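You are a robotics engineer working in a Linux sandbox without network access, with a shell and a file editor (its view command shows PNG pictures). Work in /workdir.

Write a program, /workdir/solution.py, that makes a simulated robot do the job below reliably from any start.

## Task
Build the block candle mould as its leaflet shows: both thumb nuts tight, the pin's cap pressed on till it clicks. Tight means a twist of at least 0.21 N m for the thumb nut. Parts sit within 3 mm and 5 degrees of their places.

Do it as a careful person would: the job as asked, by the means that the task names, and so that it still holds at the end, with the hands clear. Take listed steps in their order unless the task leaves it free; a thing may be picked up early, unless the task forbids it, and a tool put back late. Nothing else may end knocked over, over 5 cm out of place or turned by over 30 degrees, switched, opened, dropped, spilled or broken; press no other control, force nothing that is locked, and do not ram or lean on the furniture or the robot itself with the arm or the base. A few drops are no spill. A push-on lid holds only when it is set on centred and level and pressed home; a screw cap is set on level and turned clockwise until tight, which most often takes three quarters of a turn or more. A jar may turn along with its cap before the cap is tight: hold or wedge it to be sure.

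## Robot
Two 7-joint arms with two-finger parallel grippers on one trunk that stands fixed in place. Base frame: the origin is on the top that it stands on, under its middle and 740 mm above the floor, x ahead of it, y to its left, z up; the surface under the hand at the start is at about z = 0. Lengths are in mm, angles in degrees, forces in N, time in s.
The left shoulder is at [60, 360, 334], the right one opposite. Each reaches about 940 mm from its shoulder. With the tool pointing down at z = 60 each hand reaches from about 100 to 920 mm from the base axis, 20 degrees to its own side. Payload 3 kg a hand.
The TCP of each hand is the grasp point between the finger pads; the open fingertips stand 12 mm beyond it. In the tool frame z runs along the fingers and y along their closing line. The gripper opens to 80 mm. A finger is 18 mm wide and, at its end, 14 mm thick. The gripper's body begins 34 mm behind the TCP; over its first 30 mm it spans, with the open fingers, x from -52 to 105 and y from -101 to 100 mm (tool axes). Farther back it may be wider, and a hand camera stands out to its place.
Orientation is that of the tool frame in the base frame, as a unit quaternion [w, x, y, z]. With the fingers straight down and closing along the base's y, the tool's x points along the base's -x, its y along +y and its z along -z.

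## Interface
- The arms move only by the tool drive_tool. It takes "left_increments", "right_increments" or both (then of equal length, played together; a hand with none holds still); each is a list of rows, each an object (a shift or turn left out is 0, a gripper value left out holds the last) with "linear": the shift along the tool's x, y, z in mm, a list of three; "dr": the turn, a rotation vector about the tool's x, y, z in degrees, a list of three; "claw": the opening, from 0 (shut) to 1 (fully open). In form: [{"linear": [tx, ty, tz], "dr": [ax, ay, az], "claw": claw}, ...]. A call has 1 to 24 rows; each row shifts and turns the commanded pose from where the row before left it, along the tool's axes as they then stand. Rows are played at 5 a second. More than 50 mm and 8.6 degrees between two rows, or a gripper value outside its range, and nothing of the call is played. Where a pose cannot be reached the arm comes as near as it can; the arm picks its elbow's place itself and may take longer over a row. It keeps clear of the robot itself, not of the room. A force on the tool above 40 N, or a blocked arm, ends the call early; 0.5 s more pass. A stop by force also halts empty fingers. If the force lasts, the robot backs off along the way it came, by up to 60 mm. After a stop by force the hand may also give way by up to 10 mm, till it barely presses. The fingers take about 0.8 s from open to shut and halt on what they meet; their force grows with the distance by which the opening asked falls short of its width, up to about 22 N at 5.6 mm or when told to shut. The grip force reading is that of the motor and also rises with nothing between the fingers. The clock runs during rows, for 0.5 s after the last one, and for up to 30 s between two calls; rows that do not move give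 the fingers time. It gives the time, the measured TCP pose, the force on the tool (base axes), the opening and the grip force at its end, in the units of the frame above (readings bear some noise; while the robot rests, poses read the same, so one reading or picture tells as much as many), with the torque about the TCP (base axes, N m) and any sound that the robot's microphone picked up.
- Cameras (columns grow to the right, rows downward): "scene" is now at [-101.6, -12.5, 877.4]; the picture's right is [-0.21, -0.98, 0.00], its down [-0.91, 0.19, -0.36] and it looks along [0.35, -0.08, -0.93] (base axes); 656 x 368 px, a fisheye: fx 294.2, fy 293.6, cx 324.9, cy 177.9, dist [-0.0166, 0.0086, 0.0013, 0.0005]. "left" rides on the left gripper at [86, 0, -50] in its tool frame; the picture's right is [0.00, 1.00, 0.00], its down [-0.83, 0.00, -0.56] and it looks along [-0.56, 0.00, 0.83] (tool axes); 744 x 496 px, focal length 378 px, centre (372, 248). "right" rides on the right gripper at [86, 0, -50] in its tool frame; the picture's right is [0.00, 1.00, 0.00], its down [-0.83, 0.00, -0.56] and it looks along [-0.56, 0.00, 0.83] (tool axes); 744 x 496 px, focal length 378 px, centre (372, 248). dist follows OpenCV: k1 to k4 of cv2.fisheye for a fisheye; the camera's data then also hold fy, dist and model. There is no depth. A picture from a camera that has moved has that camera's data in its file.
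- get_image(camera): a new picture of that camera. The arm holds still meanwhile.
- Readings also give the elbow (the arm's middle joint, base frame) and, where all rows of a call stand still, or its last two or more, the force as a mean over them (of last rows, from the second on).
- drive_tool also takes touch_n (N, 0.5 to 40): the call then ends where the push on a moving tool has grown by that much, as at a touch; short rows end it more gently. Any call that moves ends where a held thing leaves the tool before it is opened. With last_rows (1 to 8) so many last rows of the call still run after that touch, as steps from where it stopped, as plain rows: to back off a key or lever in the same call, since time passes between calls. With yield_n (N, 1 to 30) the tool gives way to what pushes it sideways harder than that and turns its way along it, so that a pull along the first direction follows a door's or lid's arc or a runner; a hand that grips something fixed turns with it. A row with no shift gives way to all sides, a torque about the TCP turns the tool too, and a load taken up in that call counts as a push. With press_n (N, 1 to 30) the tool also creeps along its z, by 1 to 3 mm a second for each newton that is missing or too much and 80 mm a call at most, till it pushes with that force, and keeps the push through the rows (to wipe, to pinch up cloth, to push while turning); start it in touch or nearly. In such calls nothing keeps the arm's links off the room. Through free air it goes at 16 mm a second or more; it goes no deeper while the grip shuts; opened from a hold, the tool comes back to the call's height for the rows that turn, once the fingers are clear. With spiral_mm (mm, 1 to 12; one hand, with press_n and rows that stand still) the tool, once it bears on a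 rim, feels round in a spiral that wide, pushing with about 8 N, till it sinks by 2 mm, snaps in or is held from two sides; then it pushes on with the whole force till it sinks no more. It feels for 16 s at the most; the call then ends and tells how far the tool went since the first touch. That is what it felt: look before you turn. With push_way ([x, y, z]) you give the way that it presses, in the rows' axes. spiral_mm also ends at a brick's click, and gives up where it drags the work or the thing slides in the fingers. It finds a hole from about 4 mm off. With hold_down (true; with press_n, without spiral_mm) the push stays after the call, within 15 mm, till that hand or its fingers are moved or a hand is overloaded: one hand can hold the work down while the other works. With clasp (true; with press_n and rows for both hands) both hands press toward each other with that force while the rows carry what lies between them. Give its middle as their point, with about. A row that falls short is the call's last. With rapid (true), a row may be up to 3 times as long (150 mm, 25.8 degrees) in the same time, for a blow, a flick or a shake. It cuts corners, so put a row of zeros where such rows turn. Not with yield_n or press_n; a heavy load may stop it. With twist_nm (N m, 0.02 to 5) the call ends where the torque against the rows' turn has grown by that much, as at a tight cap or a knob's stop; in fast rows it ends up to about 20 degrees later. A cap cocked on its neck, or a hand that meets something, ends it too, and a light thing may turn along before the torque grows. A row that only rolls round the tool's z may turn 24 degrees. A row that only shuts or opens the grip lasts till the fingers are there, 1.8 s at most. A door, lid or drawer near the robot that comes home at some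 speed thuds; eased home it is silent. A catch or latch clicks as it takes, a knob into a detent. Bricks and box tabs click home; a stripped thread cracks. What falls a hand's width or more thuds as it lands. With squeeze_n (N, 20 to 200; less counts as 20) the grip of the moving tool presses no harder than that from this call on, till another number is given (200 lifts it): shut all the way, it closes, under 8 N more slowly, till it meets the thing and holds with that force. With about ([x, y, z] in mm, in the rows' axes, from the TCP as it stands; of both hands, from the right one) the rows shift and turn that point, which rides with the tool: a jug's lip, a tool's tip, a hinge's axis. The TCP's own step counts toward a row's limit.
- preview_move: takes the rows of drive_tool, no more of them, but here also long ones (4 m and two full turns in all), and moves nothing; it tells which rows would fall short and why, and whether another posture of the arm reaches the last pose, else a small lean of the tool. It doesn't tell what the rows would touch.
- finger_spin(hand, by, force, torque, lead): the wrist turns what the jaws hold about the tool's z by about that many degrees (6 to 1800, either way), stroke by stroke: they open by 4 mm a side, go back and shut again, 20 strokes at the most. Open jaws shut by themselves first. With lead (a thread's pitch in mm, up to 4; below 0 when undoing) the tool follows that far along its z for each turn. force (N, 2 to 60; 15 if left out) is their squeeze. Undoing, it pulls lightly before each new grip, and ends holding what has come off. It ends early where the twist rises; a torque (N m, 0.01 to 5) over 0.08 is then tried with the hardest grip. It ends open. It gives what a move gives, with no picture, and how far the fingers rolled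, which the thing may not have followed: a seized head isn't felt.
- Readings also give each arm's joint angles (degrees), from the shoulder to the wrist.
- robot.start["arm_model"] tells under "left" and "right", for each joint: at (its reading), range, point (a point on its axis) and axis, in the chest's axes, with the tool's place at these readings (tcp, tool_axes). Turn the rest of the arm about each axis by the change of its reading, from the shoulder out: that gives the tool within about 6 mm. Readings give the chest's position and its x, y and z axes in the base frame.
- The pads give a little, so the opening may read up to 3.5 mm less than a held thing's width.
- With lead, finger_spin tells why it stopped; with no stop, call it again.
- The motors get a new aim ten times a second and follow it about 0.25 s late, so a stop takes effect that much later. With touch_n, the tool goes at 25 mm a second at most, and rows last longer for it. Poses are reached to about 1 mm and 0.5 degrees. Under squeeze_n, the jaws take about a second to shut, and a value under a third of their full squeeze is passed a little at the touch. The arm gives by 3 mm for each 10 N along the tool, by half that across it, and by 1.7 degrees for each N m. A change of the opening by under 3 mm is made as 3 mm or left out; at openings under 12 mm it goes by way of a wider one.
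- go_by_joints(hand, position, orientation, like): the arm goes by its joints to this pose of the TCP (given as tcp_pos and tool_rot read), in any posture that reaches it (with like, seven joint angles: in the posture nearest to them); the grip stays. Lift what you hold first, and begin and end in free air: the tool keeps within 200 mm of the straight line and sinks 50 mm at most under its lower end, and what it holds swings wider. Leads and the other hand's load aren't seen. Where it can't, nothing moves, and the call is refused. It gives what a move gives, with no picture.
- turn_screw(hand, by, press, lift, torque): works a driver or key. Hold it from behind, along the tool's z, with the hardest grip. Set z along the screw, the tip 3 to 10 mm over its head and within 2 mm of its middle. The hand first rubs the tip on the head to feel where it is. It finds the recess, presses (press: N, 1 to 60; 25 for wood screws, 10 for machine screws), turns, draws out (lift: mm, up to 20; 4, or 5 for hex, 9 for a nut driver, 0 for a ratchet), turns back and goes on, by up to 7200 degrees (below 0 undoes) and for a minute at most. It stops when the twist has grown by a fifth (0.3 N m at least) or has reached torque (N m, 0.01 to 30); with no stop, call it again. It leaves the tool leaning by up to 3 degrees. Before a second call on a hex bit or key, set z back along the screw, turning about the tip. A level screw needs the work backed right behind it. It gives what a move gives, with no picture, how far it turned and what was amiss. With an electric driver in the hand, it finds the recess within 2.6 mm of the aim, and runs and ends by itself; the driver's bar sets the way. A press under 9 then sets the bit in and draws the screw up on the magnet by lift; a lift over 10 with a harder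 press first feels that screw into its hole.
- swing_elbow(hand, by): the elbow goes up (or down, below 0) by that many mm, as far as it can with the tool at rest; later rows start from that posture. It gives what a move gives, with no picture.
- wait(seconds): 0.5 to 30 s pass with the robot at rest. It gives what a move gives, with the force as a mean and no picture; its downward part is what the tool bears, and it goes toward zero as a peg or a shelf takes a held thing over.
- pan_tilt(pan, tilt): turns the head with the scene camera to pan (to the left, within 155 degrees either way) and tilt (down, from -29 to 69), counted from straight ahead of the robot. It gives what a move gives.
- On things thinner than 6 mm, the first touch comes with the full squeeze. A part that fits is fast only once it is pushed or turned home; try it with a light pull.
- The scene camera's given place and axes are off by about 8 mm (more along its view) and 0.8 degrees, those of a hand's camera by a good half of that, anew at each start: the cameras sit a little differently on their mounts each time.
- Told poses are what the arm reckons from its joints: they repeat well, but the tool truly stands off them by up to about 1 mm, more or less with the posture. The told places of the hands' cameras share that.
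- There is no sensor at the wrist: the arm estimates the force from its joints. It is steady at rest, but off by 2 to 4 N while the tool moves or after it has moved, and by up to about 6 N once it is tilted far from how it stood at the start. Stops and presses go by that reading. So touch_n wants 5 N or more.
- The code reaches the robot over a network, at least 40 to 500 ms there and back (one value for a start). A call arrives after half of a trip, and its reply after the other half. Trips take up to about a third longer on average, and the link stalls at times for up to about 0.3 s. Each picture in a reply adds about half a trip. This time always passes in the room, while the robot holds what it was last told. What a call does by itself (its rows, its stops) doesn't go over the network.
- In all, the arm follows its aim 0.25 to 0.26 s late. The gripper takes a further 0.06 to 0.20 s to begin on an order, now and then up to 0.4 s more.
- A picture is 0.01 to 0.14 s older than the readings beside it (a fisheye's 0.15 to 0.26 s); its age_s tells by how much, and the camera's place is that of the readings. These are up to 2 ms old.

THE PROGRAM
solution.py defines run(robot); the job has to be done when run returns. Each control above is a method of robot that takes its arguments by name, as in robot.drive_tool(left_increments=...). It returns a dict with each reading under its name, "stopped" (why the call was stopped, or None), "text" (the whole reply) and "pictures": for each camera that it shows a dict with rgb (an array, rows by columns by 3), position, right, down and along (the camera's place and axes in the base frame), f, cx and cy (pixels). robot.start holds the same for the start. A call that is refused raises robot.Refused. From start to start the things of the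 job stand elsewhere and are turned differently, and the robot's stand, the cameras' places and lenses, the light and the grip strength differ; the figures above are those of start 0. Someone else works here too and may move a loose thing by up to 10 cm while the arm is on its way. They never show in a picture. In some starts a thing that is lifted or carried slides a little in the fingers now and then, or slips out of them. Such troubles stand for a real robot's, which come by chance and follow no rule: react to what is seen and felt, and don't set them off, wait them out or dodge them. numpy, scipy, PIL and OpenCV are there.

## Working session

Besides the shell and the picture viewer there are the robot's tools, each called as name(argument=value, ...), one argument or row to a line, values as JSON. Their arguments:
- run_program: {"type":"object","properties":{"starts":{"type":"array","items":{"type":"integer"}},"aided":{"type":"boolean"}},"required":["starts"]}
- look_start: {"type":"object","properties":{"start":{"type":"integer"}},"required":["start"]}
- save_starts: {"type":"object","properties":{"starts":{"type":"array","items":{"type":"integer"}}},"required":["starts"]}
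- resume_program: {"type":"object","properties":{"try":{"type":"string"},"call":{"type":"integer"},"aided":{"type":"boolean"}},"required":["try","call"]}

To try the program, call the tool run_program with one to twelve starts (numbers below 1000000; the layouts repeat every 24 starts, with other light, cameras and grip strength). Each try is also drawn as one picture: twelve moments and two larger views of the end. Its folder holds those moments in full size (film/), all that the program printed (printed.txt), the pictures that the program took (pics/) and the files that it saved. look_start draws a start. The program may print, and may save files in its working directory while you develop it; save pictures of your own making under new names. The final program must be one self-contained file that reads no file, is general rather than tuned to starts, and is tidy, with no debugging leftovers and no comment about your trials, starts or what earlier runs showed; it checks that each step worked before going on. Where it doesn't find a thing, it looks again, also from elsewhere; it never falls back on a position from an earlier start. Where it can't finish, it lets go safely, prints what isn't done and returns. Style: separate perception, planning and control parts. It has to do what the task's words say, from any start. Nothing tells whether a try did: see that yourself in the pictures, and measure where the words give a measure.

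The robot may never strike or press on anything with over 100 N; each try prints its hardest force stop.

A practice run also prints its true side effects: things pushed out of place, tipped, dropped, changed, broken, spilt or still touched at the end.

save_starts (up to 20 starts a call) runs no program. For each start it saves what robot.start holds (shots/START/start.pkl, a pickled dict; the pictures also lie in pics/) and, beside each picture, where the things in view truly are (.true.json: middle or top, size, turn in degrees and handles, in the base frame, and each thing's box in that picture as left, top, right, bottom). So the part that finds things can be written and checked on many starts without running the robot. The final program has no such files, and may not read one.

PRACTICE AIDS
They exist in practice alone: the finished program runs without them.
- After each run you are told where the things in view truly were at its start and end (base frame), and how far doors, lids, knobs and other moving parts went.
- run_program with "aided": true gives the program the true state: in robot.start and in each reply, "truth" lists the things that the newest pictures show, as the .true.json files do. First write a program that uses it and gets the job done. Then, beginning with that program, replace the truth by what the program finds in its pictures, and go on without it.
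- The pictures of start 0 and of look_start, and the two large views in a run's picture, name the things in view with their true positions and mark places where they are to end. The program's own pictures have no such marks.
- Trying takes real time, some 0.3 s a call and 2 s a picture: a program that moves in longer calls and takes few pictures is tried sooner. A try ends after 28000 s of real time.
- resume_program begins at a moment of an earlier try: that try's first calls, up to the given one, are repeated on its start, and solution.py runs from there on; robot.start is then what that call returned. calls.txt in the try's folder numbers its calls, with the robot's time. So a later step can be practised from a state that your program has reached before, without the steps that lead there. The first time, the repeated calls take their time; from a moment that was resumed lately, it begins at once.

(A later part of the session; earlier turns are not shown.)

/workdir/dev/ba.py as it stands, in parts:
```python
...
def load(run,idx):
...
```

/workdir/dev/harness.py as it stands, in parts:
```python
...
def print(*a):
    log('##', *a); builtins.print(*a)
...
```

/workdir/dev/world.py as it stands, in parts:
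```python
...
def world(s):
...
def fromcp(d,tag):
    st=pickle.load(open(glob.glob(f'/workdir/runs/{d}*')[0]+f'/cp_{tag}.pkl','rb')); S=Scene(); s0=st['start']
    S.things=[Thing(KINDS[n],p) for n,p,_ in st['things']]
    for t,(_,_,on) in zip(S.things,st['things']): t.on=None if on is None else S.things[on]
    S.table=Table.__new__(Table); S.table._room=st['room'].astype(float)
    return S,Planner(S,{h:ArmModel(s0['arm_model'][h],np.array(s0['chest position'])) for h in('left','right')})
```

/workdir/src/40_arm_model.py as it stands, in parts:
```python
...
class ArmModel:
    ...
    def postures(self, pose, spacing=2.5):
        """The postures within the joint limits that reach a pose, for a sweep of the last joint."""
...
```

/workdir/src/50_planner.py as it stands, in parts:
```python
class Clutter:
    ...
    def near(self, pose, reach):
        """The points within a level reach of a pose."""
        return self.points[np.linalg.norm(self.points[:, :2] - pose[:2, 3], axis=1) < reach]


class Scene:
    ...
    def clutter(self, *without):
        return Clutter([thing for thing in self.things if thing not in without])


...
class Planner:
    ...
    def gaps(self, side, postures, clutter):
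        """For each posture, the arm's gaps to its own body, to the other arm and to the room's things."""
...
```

run_program(
  starts=[2],
  aided=true,
)

```text
start 2: the program ran to its end; ended at 44 s after 188 calls; force stops 0; side effects: none; picture: runs/029_start2/film.png
truly, at the start (base frame, mm): mould base middle [385.0, -112.0, 69.0], turned 91.0 degrees; mould pad middle [167.0, -217.0, 7.0], turned -82.0 degrees; corner post middle [456.0, 151.0, 55.0], turned -86.0 degrees; corner post middle [460.0, 101.0, 55.0], turned -86.0 degrees; corner post middle [406.0, 147.0, 55.0], turned -86.0 degrees; corner post middle [410.0, 97.0, 55.0], turned -86.0 degrees; fluted mould wall middle [359.0, 118.0, 48.0], turned -86.0 degrees; fluted mould wall middle [321.0, 115.0, 48.0], turned -86.0 degrees; smooth mould wall middle [283.0, 112.0, 48.0], turned -86.0 degrees; smooth mould wall middle [245.0, 110.0, 48.0], turned -86.0 degrees; top frame middle [393.0, -332.0, 17.0], turned -80.0 degrees; centring bar middle [306.0, -347.0, 16.0], turned -80.0 degrees; thumb nut middle [156.0, -146.0, 7.0], turned -146.0 degrees; thumb nut middle [284.0, -118.0, 7.0], turned -96.0 degrees; mould leaflet middle [628.0, -55.0, 133.0], turned -92.0 degrees; light switch rocker middle [785.0, -250.0, 453.0], turned to 7.0 degrees (shut -7.0, open 7.0)
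truly, at the end (base frame, mm): mould base middle [385.0, -112.0, 69.0], turned 91.0 degrees; mould pad middle [167.0, -217.0, 7.0], turned -82.0 degrees; corner post middle [456.0, 151.0, 55.0], turned -86.0 degrees; corner post middle [460.0, 101.0, 55.0], turned -86.0 degrees; corner post middle [406.0, 147.0, 55.0], turned -86.0 degrees; corner post middle [410.0, 97.0, 55.0], turned -86.0 degrees; fluted mould wall middle [359.0, 118.0, 48.0], turned -86.0 degrees; fluted mould wall middle [321.0, 115.0, 48.0], turned -86.0 degrees; smooth mould wall middle [283.0, 112.0, 48.0], turned -86.0 degrees; smooth mould wall middle [245.0, 110.0, 48.0], turned -86.0 degrees; top frame middle [393.0, -332.0, 17.0], turned -80.0 degrees; centring bar middle [306.0, -347.0, 16.0], turned -80.0 degrees; thumb nut middle [156.0, -146.0, 7.0], turned -146.0 degrees; thumb nut middle [284.0, -118.0, 7.0], turned -96.0 degrees; mould leaflet middle [628.0, -55.0, 133.0], turned -92.0 degrees; parts block middle [357.0, 92.0, 9.0], turned -86.0 degrees
truly, parts that move: light switch rocker turns from -7 (shut) to 7 (open) degrees: 7 at the start, 7 to 7 on the way, 7 at the end
```

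```bash
cd /workdir; cat > tmp/a.py <<'E'
exec(open('/workdir/dev/world.py').read())
S,P=fromcp('018',8); S.things=[]; cl=S.clutter()
D=pickle.load(open(glob.glob('runs/029*/near.pkl')[0],'rb'))
np.set_printoptions(precision=0)
for i in range(0,len(D),5):
    d=D[i:i+5]; ok=[x for x in d if x[5]]; no=[x for x in d if not x[5]]
    x=min(ok,key=lambda x:x[4]) if ok else d[-1]
    m=P.models[x[0]]; Q=m.postures(x[7]); out=''
    if len(Q):
        g=P.gaps(x[0],Q,cl)[:,:2].min(1); k=g.argmax(); out=f'gap {g[k]:.0f} {Q[k]}'
    print(*x[:6],out, no[-1][6][42:100] if no else '')
E
python3 tmp/a.py
```

```text
right 0 -24 180 133.0 True gap 32 [-142.  -40.  133.  159. -123.  -30.  -66.]  the arm would meet the robot's body; short by 140.0 mm an
right 0 -24 150 136.0 True gap 29 [   7.   34.  -30.  158. -130.  -25.  -44.]  the arm would meet the robot's body; short by 211.0 mm an
right 0 -24 210 136.0 True gap 29 [-127.  -40.  131.  158. -129.  -25.  -76.]  the arm would meet the robot's body; short by 192.0 mm an
right 0 -12 180 145.0 True gap 29 [-20.  23.  40. 171. 106. -11.  94.]  the arm would meet the robot's body; short by 199.0 mm an
right 0 0 180 154.0 True gap 23 [ -24.   17.    7.  167. -153.    4.  -44.]  the arm would meet the robot's body; short by 220.0 mm an
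right 0 38 0 148.0 True gap 21 [-81. -60. 116. 164.  72.  76. -49.]  the arm would meet the robot's body; short by 7.0 mm and 
right 0 38 35 145.0 True gap 28 [-17.  14.  20. 171. -40.  37.  11.]  the arm would meet the robot's body; short by 4.0 mm and 
right 0 46 0 133.0 True gap 22 [-23.  18.  18. 168. -12.  42.   8.]  the arm would meet the robot's body; short by 11.0 mm and
right 0 46 25 136.0 True gap 28 [-18.  18.  21. 167. -30.  45.  11.]  the arm would meet the robot's body; short by 8.0 mm and 
right -60 -24 180 124.0 True gap 23 [ -39.   34.  -29.  156. -144.  -22.  -44.]  joint 2, 4 at its end (1 is at the shoulder); short by 29
right -60 -24 150 127.0 True gap 20 [-97.  34.  29. 155. 157. -19.  44.]  joint 2, 4 at its end (1 is at the shoulder); short by 30
right -60 -24 210 127.0 True gap 20 [ -12.   37.  -43.  158. -136.  -22.  -69.]  joint 2, 4 at its end (1 is at the shoulder); short by 23
right -60 -12 180 136.0 True gap 20 [ 130.  -22.  150.  168. -120.   -8.  -79.]  joint 2, 4 at its end (1 is at the shoulder); short by 28
right -60 0 180 148.0 True gap 17 [ -77.   17.    4.  167. -161.    4.  -32.]  joint 2, 4 at its end (1 is at the shoulder); short by 28
right -60 38 0 139.0 True gap 13 [-157.  -36.  123.  168.   57.   52.  -39.]  the arm would meet the robot's body; short by 54.0 mm and
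right -60 38 35 136.0 True gap 19 [-73.  14.  18. 173. -40.  36.  11.]  the arm would meet the robot's body; short by 54.0 mm and
right -60 46 0 127.0 True gap 17 [  1.  27. -44. 167.  37.  49. -26.]  the arm would meet the robot's body; short by 46.0 mm and
right -60 46 25 127.0 True gap 19 [ 10.  25. -42. 169.  24.  42. -26.]  the arm would meet the robot's body; short by 46.0 mm and
right 60 -24 180 136.0 True gap 35 [  75.   33.  -20.  152. -156.  -22.  -29.]  joint 2, 4 at its end (1 is at the shoulder); short by 24
right 60 -24 150 139.0 True gap 31 [  4.  42.  52. 159. 125. -28.  81.]  joint 2, 4 at its end (1 is at the shoulder); short by 18
right 60 -24 210 139.0 True gap 31 [ -84.  -34.  152.  153. -159.  -21.  -42.]  joint 2, 4 at its end (1 is at the shoulder); short by 27
right 60 -12 180 148.0 True gap 32 [ -92.  -25.  133.  171. -100.  -15.  -99.]  joint 2, 4 at its end (1 is at the shoulder); short by 25
right 60 0 180 157.0 True gap 26 [ 95.  17. -13. 169. 144.   6.  58.]  joint 2, 4 at its end (1 is at the shoulder); short by 25
right 60 38 0 151.0 True gap 24 [118.  21. -44. 169.  35.  40. -24.]  the arm would meet the robot's body; short by 47.0 mm and
right 60 38 35 148.0 True gap 31 [-51. -20. 137. 173.  12.  31. -24.]  the arm would meet the robot's body; short by 49.0 mm and
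right 60 46 0 136.0 True gap 25 [ 44.  17.  13. 167.  -8.  42.   6.]  the arm would meet the robot's body; short by 43.0 mm and
right 60 46 25 139.0 True gap 31 [125.  25. -41. 168.  19.  42. -24.]  the arm would meet the robot's body; short by 43.0 mm and
left 0 -24 180 133.0 True gap 32 [  80.   63.   -9.   66.   35.   62. -124.] the arm would meet the robot's body; short by 8.0 mm and 2
left 0 -24 150 136.0 True gap 29 [  69.   76.   14.   42.    3.   80. -136.] the arm would meet the other arm; short by 44.0 mm and 14.
left 0 -24 210 136.0 True gap 29 [  76.   56.   -1.   81.   37.   42. -102.] the arm would meet the robot's body; short by 9.0 mm and 2
left 0 -12 180 145.0 True gap 29 [  68.   61.   12.   72.    1.   51. -106.] the arm would meet the robot's body; short by 10.0 mm and 
left 0 0 180 157.0 True gap 26 [ 67.  60.  14.  74. -17.  48. -94.] the arm would meet the other arm; short by 100.0 mm and 26
left 0 38 0 148.0 True gap 21 [ 83.  74. -26.  51.  61.  83.  48.] the arm would meet the robot's body; short by 16.0 mm and 
left 0 38 35 145.0 True gap 28 [ 27.  85.  62.  83. -43.  38. 116.] the arm would meet the robot's body; short by 35.0 mm and 
left 0 46 0 136.0 True gap 25 [-133.  -85. -132.   49.   -8.   75.   68.] the arm would meet the robot's body; short by 5.0 mm and 1
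left 0 46 25 136.0 True gap 28 [64. 61. 10. 76. 50. 52. 58.] the arm would meet the robot's body; short by 18.0 mm and 
```

```bash
cd /workdir && ls && wc -l src/*.py dev/*.py && cat src/10_geometry.py src/20_kit.py
```

```text
dev
pics
runs
shots
solution.py
src
start0
tmp
   121 src/10_geometry.py
   278 src/20_kit.py
   291 src/30_perception.py
   130 src/40_arm_model.py
   272 src/50_planner.py
   148 src/60_control.py
    71 src/70_lookout.py
   128 src/80_job.py
    53 dev/ba.py
    51 dev/base0.py
    25 dev/dims.py
    23 dev/env.py
    19 dev/ev.py
    71 dev/harness.py
    11 dev/lay.py
    18 dev/m_cap.py
    20 dev/m_near.py
    16 dev/m_null.py
    17 dev/m_nut.py
    10 dev/m_nut2.py
    17 dev/m_servo.py
    10 dev/m_steps.py
     2 dev/m_survey.py
   106 dev/meas.py
    51 dev/meas2.py
    14 dev/meas3.py
     7 dev/mk.py
    12 dev/mont.py
    21 dev/p_lay.py
    19 dev/p_over.py
    26 dev/p_self.py
    22 dev/t_find.py
    16 dev/t_fit.py
     9 dev/t_kin.py
    14 dev/t_plan.py
    25 dev/t_reach.py
     7 dev/t_tab.py
     8 dev/tr.py
    21 dev/world.py
  2180 total
"""Builds the block candle mould as its leaflet shows.

The file has five parts: geometry, the kit, perception, planning and control, and then the job.
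Lengths are in mm and angles in degrees; poses are 4 x 4 matrices in the robot's base frame.
"""
import itertools
from dataclasses import dataclass, field

import cv2
import numpy as np
from scipy.optimize import least_squares
from scipy.spatial import cKDTree
from scipy.spatial.transform import Rotation


class Trouble(Exception):
    """A step did not work; the text says what was seen or felt."""


# ================================================================================================
# Geometry
# ================================================================================================

def shift(x=0.0, y=0.0, z=0.0):
    pose = np.eye(4)
    pose[:3, 3] = x, y, z
    return pose


def turn(x=0.0, y=0.0, z=0.0):
    """The turn about the rotation vector (x, y, z)."""
    pose = np.eye(4)
    pose[:3, :3] = cv2.Rodrigues(np.radians([float(x), float(y), float(z)]))[0]
    return pose


def upright(x, y, z=0.0, yaw=0.0):
    return shift(x, y, z) @ turn(z=yaw)


def nudge(step):
    """The pose of six numbers: a shift, then a rotation vector."""
    return shift(*step[:3]) @ turn(*step[3:6])


def as_step(pose):
    return np.r_[pose[:3, 3], Rotation.from_matrix(pose[:3, :3]).as_rotvec(degrees=True)]


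def inverse(pose):
    return np.linalg.inv(pose)


def between(start, end, length, angle=8.0):
    """Poses in equal steps on the straight way from one pose to another, without the first."""
    step = as_step(inverse(start) @ end)
    count = int(np.ceil(max(np.linalg.norm(step[:3]) / length, np.linalg.norm(step[3:]) / angle, 1e-6)))
    return [start @ nudge(step * (k + 1) / count) for k in range(count)]


def carry(pose, points):
    return np.asarray(points, float) @ pose[:3, :3].T + pose[:3, 3]


def yaw_of(pose):
    return float(np.degrees(np.arctan2(pose[1, 0], pose[0, 0])))


def tilt_of(pose):
    return float(np.degrees(np.arccos(np.clip(pose[2, 2], -1, 1))))


def levelled(pose):
    return upright(*pose[:3, 3], yaw_of(pose))


def apart(first, second):
    """The level distance between two poses."""
    return float(np.linalg.norm(first[:2, 3] - second[:2, 3]))


def unit(vectors):
    return vectors / np.maximum(np.linalg.norm(vectors, axis=-1, keepdims=True), 1e-9)


def box(x, y, z):
    """A box from its three (low, high) spans; a single number is a half width."""
    return np.array([(-span, span) if np.isscalar(span) else span for span in (x, y, z)], float).T


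def drum(radius, span, x=0.0):
    """Boxes that about fill an upright cylinder from within."""
    halves = [radius * np.array([np.cos(angle), np.sin(angle)])
              for angle in np.radians([45] if radius < 4 else [17, 45, 73])]
    return [box((x - along, x + along), across, span) for along, across in halves]


def box_distance(points, boxes):
    """Signed distances of points (..., 3) from each of the boxes: (..., number of boxes)."""
    boxes = np.asarray(boxes)
    out = np.maximum(boxes[:, 0] - points[..., None, :], points[..., None, :] - boxes[:, 1])
    return np.linalg.norm(np.maximum(out, 0), axis=-1) + np.minimum(out.max(axis=-1), 0)


def box_skin(solid, spacing):
    """Points on the faces of a box."""
    axes = [np.linspace(low, high, int(np.ceil((high - low) / spacing)) + 1) for low, high in solid.T]
    grid = np.stack(np.meshgrid(*axes), -1).reshape(-1, 3)
    return grid[((grid == solid[0]) | (grid == solid[1])).any(axis=1)]


def rectangle(half_x, half_y, x=0.0, y=0.0):
    return np.array([[-1, -1], [1, -1], [1, 1], [-1, 1]]) * [half_x, half_y] + [x, y]


def ring(radius, sides, x=0.0, y=0.0):
    angles = np.arange(sides) * 2 * np.pi / sides
    return np.c_[x + radius * np.cos(angles), y + radius * np.sin(angles)]


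FINGERS_DOWN = np.diag([-1.0, 1.0, -1.0, 1.0])


# ================================================================================================
# The kit
# ================================================================================================

class Shape:
    """The edges that a camera can see of a thing, and boxes that fill it."""

    def __init__(self, spacing, *solids):
        self.spacing = spacing
        self.solids = np.array(solids)
        self.skin = np.concatenate([box_skin(solid, max(5.0, spacing)) for solid in solids])
        self.corners = np.concatenate([box_skin(solid, 999) for solid in solids])
        self.edges = np.zeros((0, 4, 3))  # a point, the edge's way, and the normals of its two faces
        self.rods = []

    def line(self, start, end, face, other_face):
        start, way = np.array(start, float), np.subtract(end, start)
        count = max(1, round(np.linalg.norm(way) / self.spacing) - 1)
        samples = [[start + way * (k + 1) / (count + 1), unit(way), face, other_face]
                   for k in range(count)]
        self.edges = np.concatenate([self.edges, samples])
        return self

    def rim(self, outline, z, up=1, hole=False):
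        """The border of a face that looks up or down; outlines run anticlockwise."""
        for start, end in zip(outline, np.roll(outline, -1, axis=0)):
            side = [0, 0, up] if hole else np.cross([*unit(end - start), 0], [0, 0, 1])
            self.line([*start, z], [*end, z], [0, 0, up], side)
        return self

    def prism(self, outline, low, high):
        ways = np.c_[unit(np.roll(outline, -1, axis=0) - outline), np.zeros(len(outline))]
        for corner, before, after in zip(outline, np.roll(ways, 1, axis=0), ways):
            if np.cross(before, after)[2] > 0:
                self.line([*corner, low], [*corner, high], *np.cross([before, after], [0, 0, 1]))
        return self.rim(outline, high).rim(outline, low, up=-1)

    def bore(self, outline, low, high):
        return self.rim(outline, high, hole=True).rim(outline, low, up=-1, hole=True)

    def brow(self, outline, z):
        """A rounded upper border, which shows only on the far side."""
        for start, end in zip(outline, np.roll(outline, -1, axis=0)):
            inward = np.cross([0, 0, 1], [*unit(end - start), 0]) + [0, 0, 0.15]
            self.line([*start, z], [*end, z], inward, inward)
        return self

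    def rod(self, radius, low, high, x=0.0):
        self.rods.append((radius, low, high, x))
        return self

    def seen_from(self, eye):
        """Points on the edges that face an eye, and the edges' ways there."""
        facing = np.einsum('nk,nfk->nf', unit(eye - self.edges[:, 0]), self.edges[:, 2:]).max(axis=1)
        seen = [self.edges[facing > 0.12, :2]]
        for radius, low, high, x in self.rods:
            off = eye[:2] - [x, 0]
            if np.linalg.norm(off) > 2 * radius:
                heights = np.linspace(low, high, round((high - low) / self.spacing) + 2)[1:-1]
                for side in (1, -1):
                    angle = np.arctan2(off[1], off[0]) + side * np.arccos(radius / np.linalg.norm(off))
                    seen.append([[[x + radius * np.cos(angle), radius * np.sin(angle), z], [0, 0, 1]]
                                 for z in heights])
        return np.concatenate(seen).transpose(1, 0, 2)


def level_spots(outline, z):
    return np.c_[outline, np.full(len(outline), z)]


def axis_spots(low, high):
    return np.outer(np.linspace(low, high, 6), [0, 0, 1])


BASE_TOP, STUD_X, STUD_TIP, SOCKET_AT, POST_TOP, PIN_TIP = 21.0, 78.0, 138.0, 36.0, 107.0, 144.0
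SOCKETS = rectangle(SOCKET_AT, SOCKET_AT)


def base_shape():
    studs = [solid for x in (-STUD_X, STUD_X)
             for solid in drum(6, (BASE_TOP, POST_TOP), x) + drum(3, (POST_TOP, STUD_TIP), x)]
    shape = Shape(3.0, box(95, 56, (0, BASE_TOP)), *studs).prism(rectangle(95, 56), 0, BASE_TOP)
    shape.rim(rectangle(24, 24), BASE_TOP, hole=True)
    for x, y in SOCKETS:
        shape.rim(rectangle(9.5, 9.5, x, y), BASE_TOP, hole=True)
    for x in (-STUD_X, STUD_X):
        shape.rod(6, BASE_TOP, POST_TOP, x).rod(3, POST_TOP + 2, STUD_TIP - 2, x)
    return shape


def post_shape():
    side = np.array([(-9, -9), (-2.5, -9), (-2.5, -5), (2.5, -5), (2.5, -9)])
    outline = np.concatenate([side @ turn(z=90 * k)[:2, :2].T for k in range(4)])
    ribs = [box(x, y, (0, 100)) for x in ((-9, -2.5), (2.5, 9)) for y in ((-9, -2.5), (2.5, 9))]
    shape = Shape(5.0, box(5, 5, (0, 100)), *ribs).prism(outline, 0, 100)
    shape.spacing = 1.3
    return shape.rim(outline, 100).rim(outline, 0, up=-1)


def wall_shape():
    shape = Shape(4.0, box(30.5, 2, (0, 86))).prism(rectangle(30.5, 2), 0, 86)
    shape.spacing = 1.0
    for x in (-30.5, 30.5):
        for z, up in ((0, -1), (86, 1)):
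            shape.line([x, -2, z], [x, 2, z], [0, 0, up], [np.sign(x), 0, 0])
    return shape


def frame_shape():
    half = np.array([(-47, -47), (47, -47), (47, -13), (90, -13), (90, 13), (47, 13)])
    rails = [box(*spans, (0, 10)) for rail in ((-47, -29), (29, 47))
             for spans in ((47, rail), (rail, 47))]
    shape = Shape(3.0, *rails, box((47, 90), 13, (0, 10)), box((-90, -47), 13, (0, 10)))
    shape.prism(np.r_[half, -half], 0, 10).prism(rectangle(29, 29)[::-1], 0, 10)
    return shape.bore(ring(3.75, 12, STUD_X), 0, 10).bore(ring(3.75, 12, -STUD_X), 0, 10)


def bar_shape():
    shape = Shape(3.0, box(90, 9, (0, 8))).prism(rectangle(90, 9), 0, 8).bore(ring(3.3, 12), 0, 8)
    return shape.bore(ring(3.75, 12, STUD_X), 0, 8).bore(ring(3.75, 12, -STUD_X), 0, 8)


def rack_shape():
    shape = Shape(5.0, box(73.3, 126.2, (0, 18))).prism(rectangle(73.3, 126.2), 0, 18)
    for x, y in rectangle(25, 25, -26.5, 78.5):
        shape.rim(rectangle(10, 10, x, y), 18, hole=True)
    return shape.rim(ring(11.4, 24, 50.4, 78.5), 18, hole=True)


@dataclass(eq=False)
class Hold:
    """A way to hold a part: the tool's pose in the part's frame, and the width between the fingers."""
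    pose: np.ndarray
    width: float
    cost: float = 0.0


def holds(width, floor, places, yaws, pitches=(0, 12, -12, 25, -25, 38, -38, 50)):
    """Holds whose fingertips reach down to a floor, at places (x, y) of the part turned by yaws."""
    found = []
    for (rank, (x, y)), yaw, pitch in itertools.product(enumerate(places), yaws, pitches):
        lean = np.radians(abs(pitch))
        at = turn(z=yaw) @ shift(x, y, floor + 12 * np.cos(lean) + 9 * np.sin(lean))
        found.append(Hold(at @ FINGERS_DOWN @ turn(y=pitch), width, abs(pitch) / 12 + 0.3 * rank))
    return found


@dataclass(eq=False)
class Kind:
    """One sort of thing. Its frame has the origin under its middle and z up, as it is built in."""
    name: str
    shape: Shape
    paint: str
    spots: np.ndarray  # points inside it, where a camera sees its paint
    period: float = 180.0  # the turn about z after which it looks the same
    rests: tuple = (np.eye(4),)  # the ways it can lie on the table
    holds: list = field(default_factory=list)

    @property
    def twins(self):
        """The turns that leave it looking the same."""
        return [turn(z=yaw) for yaw in np.arange(0, 360, self.period or 22.5)]


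BASE = Kind('base', base_shape(), 'metal', level_spots(np.r_[[(0, 0)], rectangle(88, 49)], 18))
RACK = Kind('rack', rack_shape(), 'wood', period=360.0,
            spots=level_spots(np.r_[[(30, 0)], rectangle(45, 118, 20), rectangle(18, 40, 45)], 16))
LEAFLET = Kind('leaflet', Shape(12.0, box(210, (0, 4), (0, 297))).prism(rectangle(210, 2, 0, 2), 0, 297),
               'paper', np.array([(x, 2, 6) for x in (0, -200, -100, 100, 200)]), 360.0, (turn(x=-27),))
PAD = Kind('pad', Shape(2.0, box(23, 23, (0, 14))).prism(rectangle(23, 23), 0, 14)
           .rim(ring(11, 24), 14, hole=True), 'pink', level_spots(ring(17, 8), 12), 90.0)
PIN = Kind('pin', Shape(3.0, *drum(2, (0, 118)), *drum(10, (0, 5))).rod(2, 6, 117)
           .rim(ring(10, 24), 5).rim(ring(10, 24), 0, up=-1).brow(ring(1.9, 16), 117.7), 'metal', axis_spots(5, 110), 0.0)
POST = Kind('post', post_shape(), 'metal', axis_spots(25, 95), 90.0)
WALL_SPOTS = np.array([(x, 0, z) for z in (50, 80) for x in (0, -20, 20)])
FLUTED_WALL = Kind('fluted wall', wall_shape(), 'teal', WALL_SPOTS)
SMOOTH_WALL = Kind('smooth wall', wall_shape(), 'amber', WALL_SPOTS)
FRAME = Kind('frame', frame_shape(), 'black',
             level_spots(np.r_[ring(38, 4), rectangle(38, 38), [(62, 0), (-62, 0)]], 8),
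             rests=(shift(z=12),))
BAR = Kind('bar', bar_shape(), 'red', level_spots([(x, 0) for x in (12, -12, 45, -45, 66, -66)], 6),
           rests=(shift(z=12),))
NUT = Kind('nut', Shape(2.0, *drum(13.8, (3, 13))).rim(ring(13.8, 36), 13).rod(13.8, 3, 13)
           .rim(ring(13.8, 36), 3, up=-1).rim(ring(3.25, 12), 13, hole=True),
           'brass', level_spots(ring(8.5, 6), 11), 0.0)
CAP = Kind('cap', Shape(1.5, *drum(9, (0, 14))).rim(ring(9, 36), 0, up=-1).rod(9, 0, 12)
           .brow(ring(8.5, 36), 14.2), 'black', level_spots(np.r_[[(0, 0)], ring(4, 5)], 8), 0.0)

HALVES, QUARTERS, ALL_ROUND = (0, 180), (0, 90, 180, 270), np.arange(0, 360, 22.5)
PAD.holds = holds(46, 5.5, [(0, 0), (-15, 0), (15, 0)], QUARTERS, (0, 15, -15, 30, -30, -38, 50))
PIN.holds = holds(4, 98, [(0, 0)], ALL_ROUND)
POST.holds = holds(18, 77, [(0, 0)], QUARTERS)
FLUTED_WALL.holds = SMOOTH_WALL.holds = holds(4, 70, [(0, 0), (-14.5, 0), (14.5, 0)], HALVES)
FRAME.holds = holds(18, 1, [(17, 38), (17, -38), (-17, 38), (-17, -38)], HALVES) + holds(
    26, 1, [(60, 0), (-60, 0)], HALVES)
BAR.holds = holds(18, 1, [(-14, 0), (14, 0), (-45, 0), (45, 0)], HALVES)
NUT.holds = holds(27.5, 2.5, [(0, 0)], ALL_ROUND)
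CAP.holds = holds(18, 2, [(0, 0)], ALL_ROUND)


@dataclass(eq=False)
class Seat:
    """Where a part belongs on another, and through what depth it is guided on its way down."""
    kind: Kind
    place: np.ndarray
    depth: float
    on: object = None
    drops: tuple = (0,)  # the heights above its place at which it may be let go
    lean: float = 90.0  # how far the hand may lean there
    guides: list = field(default_factory=list)  # the seats of the parts whose tops lead it in
    part: object = None  # what sits in it

    @property
    def pose(self):
        return self.place if self.on is None else self.on.pose @ self.place

    @property
    def mouth(self):
        """Its pose, moved as far as the tops of its guides stand off their own places."""
        if not self.guides:
            return self.pose
        tops = [[0, 0, guide.kind.shape.corners[:, 2].max()] for guide in self.guides]
        due = np.array([carry(guide.pose, top) for guide, top in zip(self.guides, tops)])[:, :2] @ [1, 1j]
        seen = np.array([carry(guide.part.pose, top) for guide, top in zip(self.guides, tops)])[:, :2] @ [1, 1j]
        off = (seen - due).mean()
        yaw = np.angle((seen[-1] - seen[0]) * np.conj(due[-1] - due[0]), deg=True) if len(due) > 1 else 0
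        return shift(off.real, off.imag) @ self.pose @ turn(z=yaw)

    def takes(self, hold):
        return tilt_of(hold.pose @ FINGERS_DOWN) <= self.lean


def leaflet_steps(base):
    """The seats of the leaflet's steps 2 to 9, in their order."""
    pad = Seat(PAD, shift(z=17), 4, base, drops=(0, 1))
    pin = Seat(PIN, shift(z=26), 5, base, guides=[pad])
    posts = [Seat(POST, shift(x, y, 7), 14, base) for x, y in SOCKETS]
    walls = [Seat(kind, turn(z=90 * k) @ shift(0, -SOCKET_AT, BASE_TOP), POST_TOP - BASE_TOP, base,
                  drops=(0, 6, 13, 20), guides=[posts[k], posts[(k + 1) % 4]])
             for kind, k in ((FLUTED_WALL, 1), (FLUTED_WALL, 3), (SMOOTH_WALL, 0), (SMOOTH_WALL, 2))]
    return [pad, pin, *posts, *walls, Seat(FRAME, shift(z=107), 31, base), Seat(BAR, shift(z=117), 27, base),
            *(Seat(NUT, shift(x, 0, 125), 13, base, lean=6) for x in (-STUD_X, STUD_X)),
            Seat(CAP, shift(z=136), 8, base, guides=[pin])]


def rack_slots(rack):
    """The rack's slots; either kind of wall may stand in those of the walls."""
    return [Seat(PIN, shift(50.4, 78.5, 5), 13, rack),
            *(Seat(POST, shift(x, y, 5), 13, rack) for x, y in rectangle(25, 25, -26.5, 78.5)),
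            *(Seat(kind, shift(-26.5, 3.5 - 38 * k, 5), 13, rack)
              for k in range(4) for kind in (FLUTED_WALL, SMOOTH_WALL))]


@dataclass(eq=False)
class Thing:
    """A thing in the room. Its place is counted from what it stands on, and moves with that."""
    kind: Kind
    place: np.ndarray
    on: object = None

    @property
    def pose(self):
        return self.place if self.on is None else self.on.pose @ self.place

    def put(self, pose, on=None):
        self.place, self.on = pose if on is None else inverse(on.pose) @ pose, on


def hand_solids(opening):
    """Boxes that fill the gripper and its camera, in the tool frame; the first six are the fingers."""
    fingers = [box(half, np.sort(side * (opening / 2 + np.array(out))), span) for side in (1, -1)
               for half, out, span in ((9, (0, 14), (-10, 12)), (10.5, (0, 21), (-22, -10)),
                                       (10.5, (0, 27), (-35, -22)))]
    return np.array([*fingers, box(22, 101, (-103, -34)), box((-52, -22), 16, (-76, -38)),
                     box((76, 117), 14, (-80, -41)), box((22, 100), 14, (-103, -66)),
                     box(45, 45, (-170, -100))])
```

```bash
cd /workdir && cat src/30_perception.py
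```

```text
# ================================================================================================
# Perception
# ================================================================================================

# Spans of hue (degrees), saturation, and brightness as a share of the picture's median.
PAINTS = {
    'metal': ((0, 360), (0, 0.3), (0.25, 9)), 'paper': ((0, 360), (0, 0.35), (0.5, 9)),
    'black': ((0, 360), (0, 0.45), (0, 0.7)), 'wood': ((18, 48), (0.2, 0.75), (0.3, 9)),
    'pink': ((305, 368), (0.12, 0.6), (0.5, 9)), 'red': ((345, 378), (0.4, 1), (0.3, 9)),
    'brass': ((25, 62), (0.5, 1), (0.3, 9)), 'teal': ((140, 215), (0.12, 1), (0.15, 9)),
    'amber': ((20, 55), (0.2, 0.9), (0.25, 9)),
}
LYING = (4, 4, 0.7, 0.3, 0.3, 4)  # how far a first guess at a thing on the table may be off
UNSEEN = 0.35  # what an edge counts for where a picture can't show it


@dataclass
class Sighting:
    pose: np.ndarray
    support: float  # the share of the edge points in view that lie on an edge of the picture
    points: int


class View:
    """One picture of a hand camera, with the pose of the tool and the camera's place on it."""

    def __init__(self, picture, tool, mount, opening):
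        self.rgb = picture['rgb'].astype(np.float32)
        self.focal, self.centre = picture['f'], np.array([picture['cx'], picture['cy']]) - 0.5
        self.tool, self.mount, self.opening = tool, mount, opening
        self._maps = {}

    @property
    def camera(self):
        return self.tool @ self.mount

    @property
    def eye(self):
        return self.camera[:3, 3]

    def pixels(self, points):
        local = (points - self.eye) @ self.camera[:3, :3]
        return local[..., :2] / np.maximum(local[..., 2:], 1e-3) * self.focal + self.centre

    def cells(self, points):
        """Rows and columns of points; those outside the picture fall on its border."""
        at = np.clip(self.pixels(points) + 0.5, 0, np.array(self.rgb.shape[1::-1]) - 1).astype(int)
        return at[..., 1], at[..., 0]

    def _kept(self, key, make):
        if key not in self._maps:
            self._maps[key] = make()
        return self._maps[key]

    @property
    def blind(self):
        """The picture's border, and where it shows the fingers."""
        def make():
            mask = np.ones(self.rgb.shape[:2], np.uint8)
            mask[6:-6, 6:-6] = 0
            for finger in hand_solids(self.opening)[:6]:
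                corners = self.pixels(carry(self.tool, box_skin(finger, 99)))
                cv2.fillConvexPoly(mask, cv2.convexHull(corners.round().astype(np.int32)), 1)
            return cv2.dilate(mask, np.ones((5, 5), np.uint8)) > 0
        return self._kept('blind', make)

    def painted(self, paint):
        """1 where the picture shows a paint, 0 where it doesn't, a half where it is blind or dazzled."""
        def make():
            hue, saturation, value = cv2.split(cv2.cvtColor(cv2.blur(self.rgb, (3, 3)), cv2.COLOR_RGB2HSV))
            hues, *spans = PAINTS[paint]
            mask = (hue - hues[0]) % 360 <= hues[1] - hues[0]
            for levels, (low, high) in zip((saturation, value / np.median(value[~self.blind])), spans):
                mask &= (levels >= low) & (levels <= high)
            glare = (value > 235) & ~mask
            return np.where(self.blind | glare, 0.5, mask).astype(np.float32)
        return self._kept(paint, make)

    def edge_maps(self, spread):
        """For eight ways of an edge: how clear an edge of that way lies within so many pixels."""
        def make():
            smooth = cv2.GaussianBlur(self.rgb, (0, 0), 0.8)
            gx, gy = (cv2.Sobel(smooth, -1, *order, scale=1 / 8) for order in ((1, 0), (0, 1)))
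            rises = [np.linalg.norm(gy * np.float32(np.cos(way)) - gx * np.float32(np.sin(way)), axis=2)
                     for way in np.arange(8) * np.pi / 8]
            disc = cv2.getStructuringElement(cv2.MORPH_ELLIPSE, (2 * spread + 1,) * 2)
            maps = []
            for k in range(8):
                clear = np.clip((rises[k] - 1.5 * rises[k - 4] - 1) / 8, 0, 1)
                clear = cv2.blur(cv2.dilate(clear, disc), (spread | 1, spread | 1))
                maps.append(np.where(self.blind, UNSEEN, clear))
            return np.array(maps, np.float32)
        return self._kept(spread, make)

    def sees(self, points, blockers):
        """Which points are in the picture and behind none of the (pose, boxes) blockers."""
        seen = ~self.blind[self.cells(points)]
        for pose, solids in blockers:
            starts = carry(inverse(pose), points)[:, None]
            ways = unit(carry(inverse(pose), self.eye) - starts) + 1e-9
            low, high = (solids[:, 0] + 0.3 - starts) / ways, (solids[:, 1] - 0.3 - starts) / ways
            enter, leave = np.minimum(low, high).max(axis=2), np.maximum(low, high).min(axis=2)
            near = np.linalg.norm(self.eye - points, axis=1)[:, None]
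            seen &= ~((enter > 0.5) & (enter < leave) & (enter < near)).any(axis=1)
        return seen

    def edge_offsets(self, at, across, reach):
        """How far across, in pixels, the picture's edge lies from each point, and if there is one."""
        steps = np.arange(-reach - 1, reach + 1.01, 0.5)
        beside = np.array([-1, 0, 1])[:, None] * (across[:, None, None, ::-1] * [1, -1])
        grid = at[:, None, None] + steps[:, None, None] * across[:, None, None] + beside
        samples = cv2.remap(self.rgb, grid.reshape(len(at), -1, 2).astype(np.float32), None, cv2.INTER_CUBIC)
        profile = samples.reshape(len(at), len(steps), 3, 3).mean(axis=2)
        rise = np.linalg.norm(profile[:, 2:] - profile[:, :-2], axis=2)
        before, here, after, steps = rise[:, :-2], rise[:, 1:-1], rise[:, 2:], steps[2:-2]
        merit = here * (here >= before) * (here >= after) * np.exp(-0.5 * (steps / reach) ** 2)
        best = np.arange(len(at)), merit.argmax(axis=1)
        bend = np.minimum(before - 2 * here + after, -1e-6)[best]
        return steps[best[1]] + np.clip(0.25 * (before - after)[best] / bend, -0.25, 0.25), merit[best] > 6

    def outline(self, shape, pose, blockers):
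        """The edge points of a shape that this picture should show, and the edges' ways."""
        points, ways = shape.seen_from(carry(inverse(pose), self.eye))
        seen = self.sees(carry(pose, points), [*blockers, (pose, shape.solids)])
        return points[seen], ways[seen]


def fit(views, shape, start, pivot, slack, blockers=(), reaches=(4, 3, 2, 1.5, 1.5)):
    """Draws a pose onto the pictures' edges. Slack is how far it may be off, in the pivot's axes."""
    def placed(step):
        return pivot @ nudge(step) @ inverse(pivot) @ start

    step, stiffness = np.zeros(6), 1 / np.square(slack)
    for reach in reaches:
        pose, rows = placed(step), [np.zeros((0, 8))]
        for view in views:
            points, ways = view.outline(shape, pose, blockers)
            if len(points):
                at = view.pixels(carry(pose, points))
                across = unit(view.pixels(carry(pose, points + 0.1 * ways)) - at)[:, ::-1] * [1, -1]
                slopes = [((view.pixels(carry(placed(step + small), points)) - at) * across).sum(axis=1)
                          for small in np.eye(6) * 0.01]
                rows.append(np.c_[np.transpose(slopes) / 0.01, np.transpose(view.edge_offsets(at, across, reach))])
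        rows = np.concatenate(rows)
        slopes, offsets, found, change = rows[:, :6], rows[:, 6], rows[:, 7] > 0, np.zeros(6)
        for _ in range(5):
            weights = found / (1 + ((offsets - slopes @ change) / max(0.35, reach / 4)) ** 2)
            change = np.linalg.solve(slopes.T * weights @ slopes + np.diag(stiffness),
                                     slopes.T * weights @ offsets - stiffness * step)
        step = step + change
    on_edge = found & (np.abs(offsets - slopes @ change) < 0.8)
    return Sighting(placed(step), on_edge.sum() / max(len(rows), 1), len(rows))


def edge_merit(view, shape, pose, shifts, grain, blockers):
    """How well a shape's edges lie on the picture's when it is moved by each of some close shifts."""
    middle = shift(*shifts.mean(axis=0)) @ pose
    facing = len(shape.seen_from(carry(inverse(middle), view.eye))[0])
    points, ways = view.outline(shape, middle, blockers)
    if not len(points):
        return np.full(len(shifts), UNSEEN)
    some = np.linspace(0, len(points) - 1, min(len(points), 110)).astype(int)
    way = view.pixels(carry(middle, (points + ways)[some])) - view.pixels(carry(middle, points[some]))
    bins = np.round(np.arctan2(way[:, 1], way[:, 0]) * 8 / np.pi).astype(int) % 8
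    spread = int(np.clip(0.7 * grain * view.focal / np.linalg.norm(view.eye - middle[:3, 3]), 1, 6))
    merit = view.edge_maps(spread)[(bins, *view.cells(carry(pose, points[some]) + shifts[:, None]))]
    return UNSEEN + (merit.mean(axis=1) - UNSEEN) * len(points) / facing


def paint_merit(views, kind, pose, shifts=np.zeros((1, 3))):
    """The share of a thing's spots that show its paint, when it is moved by each of the shifts."""
    points = carry(pose, kind.spots) + shifts[:, None]
    return np.mean([view.painted(kind.paint)[view.cells(points)].mean(axis=1) for view in views], axis=0)


def likely_poses(views, shape, trials, grain, blockers):
    """Trials are pairs of a pose and shifts for it. Gives the best of every patch, best first."""
    best = {}
    for pose, shifts in trials:
        patches = (shifts[:, :2] + 25) // 50 @ [1, 1000]
        for patch in np.unique(patches):
            near = shifts[patches == patch]
            merit = np.mean([edge_merit(view, shape, pose, near, grain, blockers) for view in views], axis=0)
            if merit.max() > best.get(patch, (-1,))[0]:
                best[patch] = merit.max(), shift(*near[merit.argmax()]) @ pose
    return [pose for _, pose in sorted(best.values(), key=lambda pair: -pair[0])]


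def lattice(step, *halves):
    """Points a step apart in a box around the origin."""
    axes = [np.arange(-(half // step), half // step + 1) * step for half in halves]
    return np.stack(np.meshgrid(*axes, indexing='ij'), -1).reshape(-1, len(halves)).astype(float)


def track(views, shape, pose, slack, blockers, pivot=None):
    """Finds a shape about where it should be: tries poses within twice the slack, then fits the best."""
    pivot = pose if pivot is None else pivot
    corners = carry(inverse(pivot) @ pose, shape.corners)
    levers = np.radians([np.linalg.norm(np.delete(corners, axis, 1), axis=1).max() for axis in range(3)])
    spans = 2 * np.r_[slack[:3], levers * slack[3:]]
    grain = max(2.5 * np.linalg.norm(views[-1].eye - pose[:3, 3]) / views[-1].focal, spans.max() / 6.1)
    shifts, trials = lattice(grain, *spans[:3]) @ pivot[:3, :3].T, []
    for swing in lattice(grain, *spans[3:]):
        turned = pivot @ turn(*swing / levers) @ inverse(pivot) @ pose
        merit = np.mean([edge_merit(view, shape, turned, shifts, grain, blockers) for view in views], axis=0)
        merit -= 0.02 * (np.linalg.norm(shifts, axis=1) + np.linalg.norm(swing)) / spans.max()
        trials.append((merit.max(), shift(*shifts[merit.argmax()]) @ turned))
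    starts = [pose, *(start for _, start in sorted(trials, key=lambda trial: -trial[0])[:2])]
    return max((fit(views, shape, start, pivot, slack, blockers, (6, 4, 3, 2, 1.5, 1.5)) for start in starts),
               key=lambda seen: seen.support)


def true_mount(views, shape, poses):
    """The camera's place on the tool that lets a shape's poses in several pictures agree best."""
    marks = [view.outline(shape, pose, ())[0][::5] for view, pose in zip(views, poses)]
    seen = [view.pixels(carry(pose, points)) for view, pose, points in zip(views, poses, marks)]

    def misses(steps):
        mount, pose, rows = views[0].mount @ nudge(steps[:6]), poses[0] @ nudge(steps[6:]), []
        for view, points, pixels in zip(views, marks, seen):
            local = carry(inverse(view.tool @ mount) @ pose, points)
            rows.append((local[:, :2] / local[:, 2:] * view.focal + view.centre - pixels).ravel())
        return np.concatenate([*rows, steps[:6] / [5, 5, 5, 0.5, 0.5, 0.5]])

    steps = least_squares(misses, np.zeros(12), loss='soft_l1', f_scale=0.5).x
    return views[0].mount @ nudge(steps[:6]), float(np.sqrt(np.mean(misses(steps) ** 2)))


class Table:
    """Where pictures from above show the table top bare, and where something covers it."""
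    GRAIN, CORNER, CELLS = 3.0, np.array([-90.0, -870.0]), (250, 460)

    def __init__(self, views):
        self.views = views
        grid = np.dstack([np.indices(self.CELLS).transpose(1, 2, 0) * self.GRAIN + self.CORNER,
                          np.zeros(self.CELLS)])
        before_robot = (np.abs(grid[..., :2] - [280, -80]) < [200, 380]).all(axis=2)
        bare = np.zeros(self.CELLS, np.uint8)
        for view in views:
            cells = view.cells(grid)
            tint = np.log(cv2.blur(view.rgb, (3, 3))[cells] + 1) @ [[-0.5, 0.5], [1, 0], [-0.5, -0.5]]
            seen = ~view.blind[cells]
            sample = tint[seen & before_robot]
            green, warm = np.median(sample[sample[:, 0] > np.percentile(sample[:, 0], 45)], axis=0)
            bare |= seen & (np.abs(tint - [1.3 * green, warm]) < [0.78 * green, 0.07]).all(axis=2)
        _, labels, stats, _ = cv2.connectedComponentsWithStats(cv2.morphologyEx(bare, cv2.MORPH_OPEN, np.ones((3, 3))))
        bare = np.uint8((labels > 0) & (stats[labels, cv2.CC_STAT_AREA] > 1000))
        top = cv2.fillConvexPoly(np.zeros_like(bare), cv2.convexHull(cv2.findNonZero(bare)), 1)
        self.points, self.covered = grid[top > 0], grid[top > bare]
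        self._room = cv2.distanceTransform(bare, cv2.DIST_L2, 5) * self.GRAIN

    def room(self, points):
        """How far the table is bare around each point."""
        cells = np.clip((points[..., :2] - self.CORNER) / self.GRAIN + 0.5, 0, np.subtract(self.CELLS, 1)).astype(int)
        return self._room[cells[..., 0], cells[..., 1]]

    def find(self, kind, blockers, where=None, yaws=None):
        """Sightings of a kind that lies by itself on the table, best first."""
        grain = self.GRAIN * (2 if np.ptp(kind.shape.corners, axis=0).max() > 150 else 1)
        where, trials = self.covered if where is None else where, []
        where = where[((where[:, :2] - self.CORNER) % grain == 0).all(axis=1)]
        for rest in kind.rests:
            rest = shift(*-carry(rest, kind.spots[0])[:2]) @ rest
            outline = carry(rest, kind.shape.skin)[:, :2]
            step = np.degrees(1.5 * grain / np.linalg.norm(outline, axis=1).max())
            low, high = yaws or (0, kind.period if abs(rest[2, 2]) > 0.99 else 360)
            for yaw in np.arange(low, max(high, low + 1), step):
                pose, shifts = turn(z=yaw) @ rest, where
                for spot in carry(pose, kind.spots):
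                    shifts = shifts[self.room(shifts + spot) <= 2 * self.GRAIN]
                shifts = shifts[self._apartness(kind, pose, shifts) >= 0.3]
                trials.append((pose, shifts[paint_merit(self.views, kind, pose, shifts) >= 0.45]))
        found = []
        for pose in likely_poses(self.views, kind.shape, trials, grain, blockers)[:8]:
            seen = fit(self.views, kind.shape, pose, shift(*pose[:3, 3]), LYING, blockers)
            seen.support *= min(1, seen.points / 30) * (1 + paint_merit(self.views, kind, seen.pose)[0]) / 2
            seen.support *= min(1, 0.5 + self._apartness(kind, seen.pose)[0])
            found.append(seen)
        return sorted(found, key=lambda seen: -seen.support)

    def _apartness(self, kind, pose, shifts=np.zeros((1, 3))):
        """The share of a band around a thing in which the table is bare."""
        corners = carry(pose, kind.shape.corners)[:, :2].astype(np.float32)
        middle, size, angle = cv2.minAreaRect(corners)
        band = cv2.boxPoints((middle, np.add(size, 18), angle))
        sides = np.roll(band, -1, axis=0) - band
        band = np.concatenate([corner + np.outer(np.arange(0.5, count) / count, side) for corner, side in zip(band, sides)
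                               for count in [round(16 * np.linalg.norm(side) / np.linalg.norm(sides, axis=1).sum())]])
        return (self.room(band + shifts[:, None, :2]) > 0).mean(axis=1)
```

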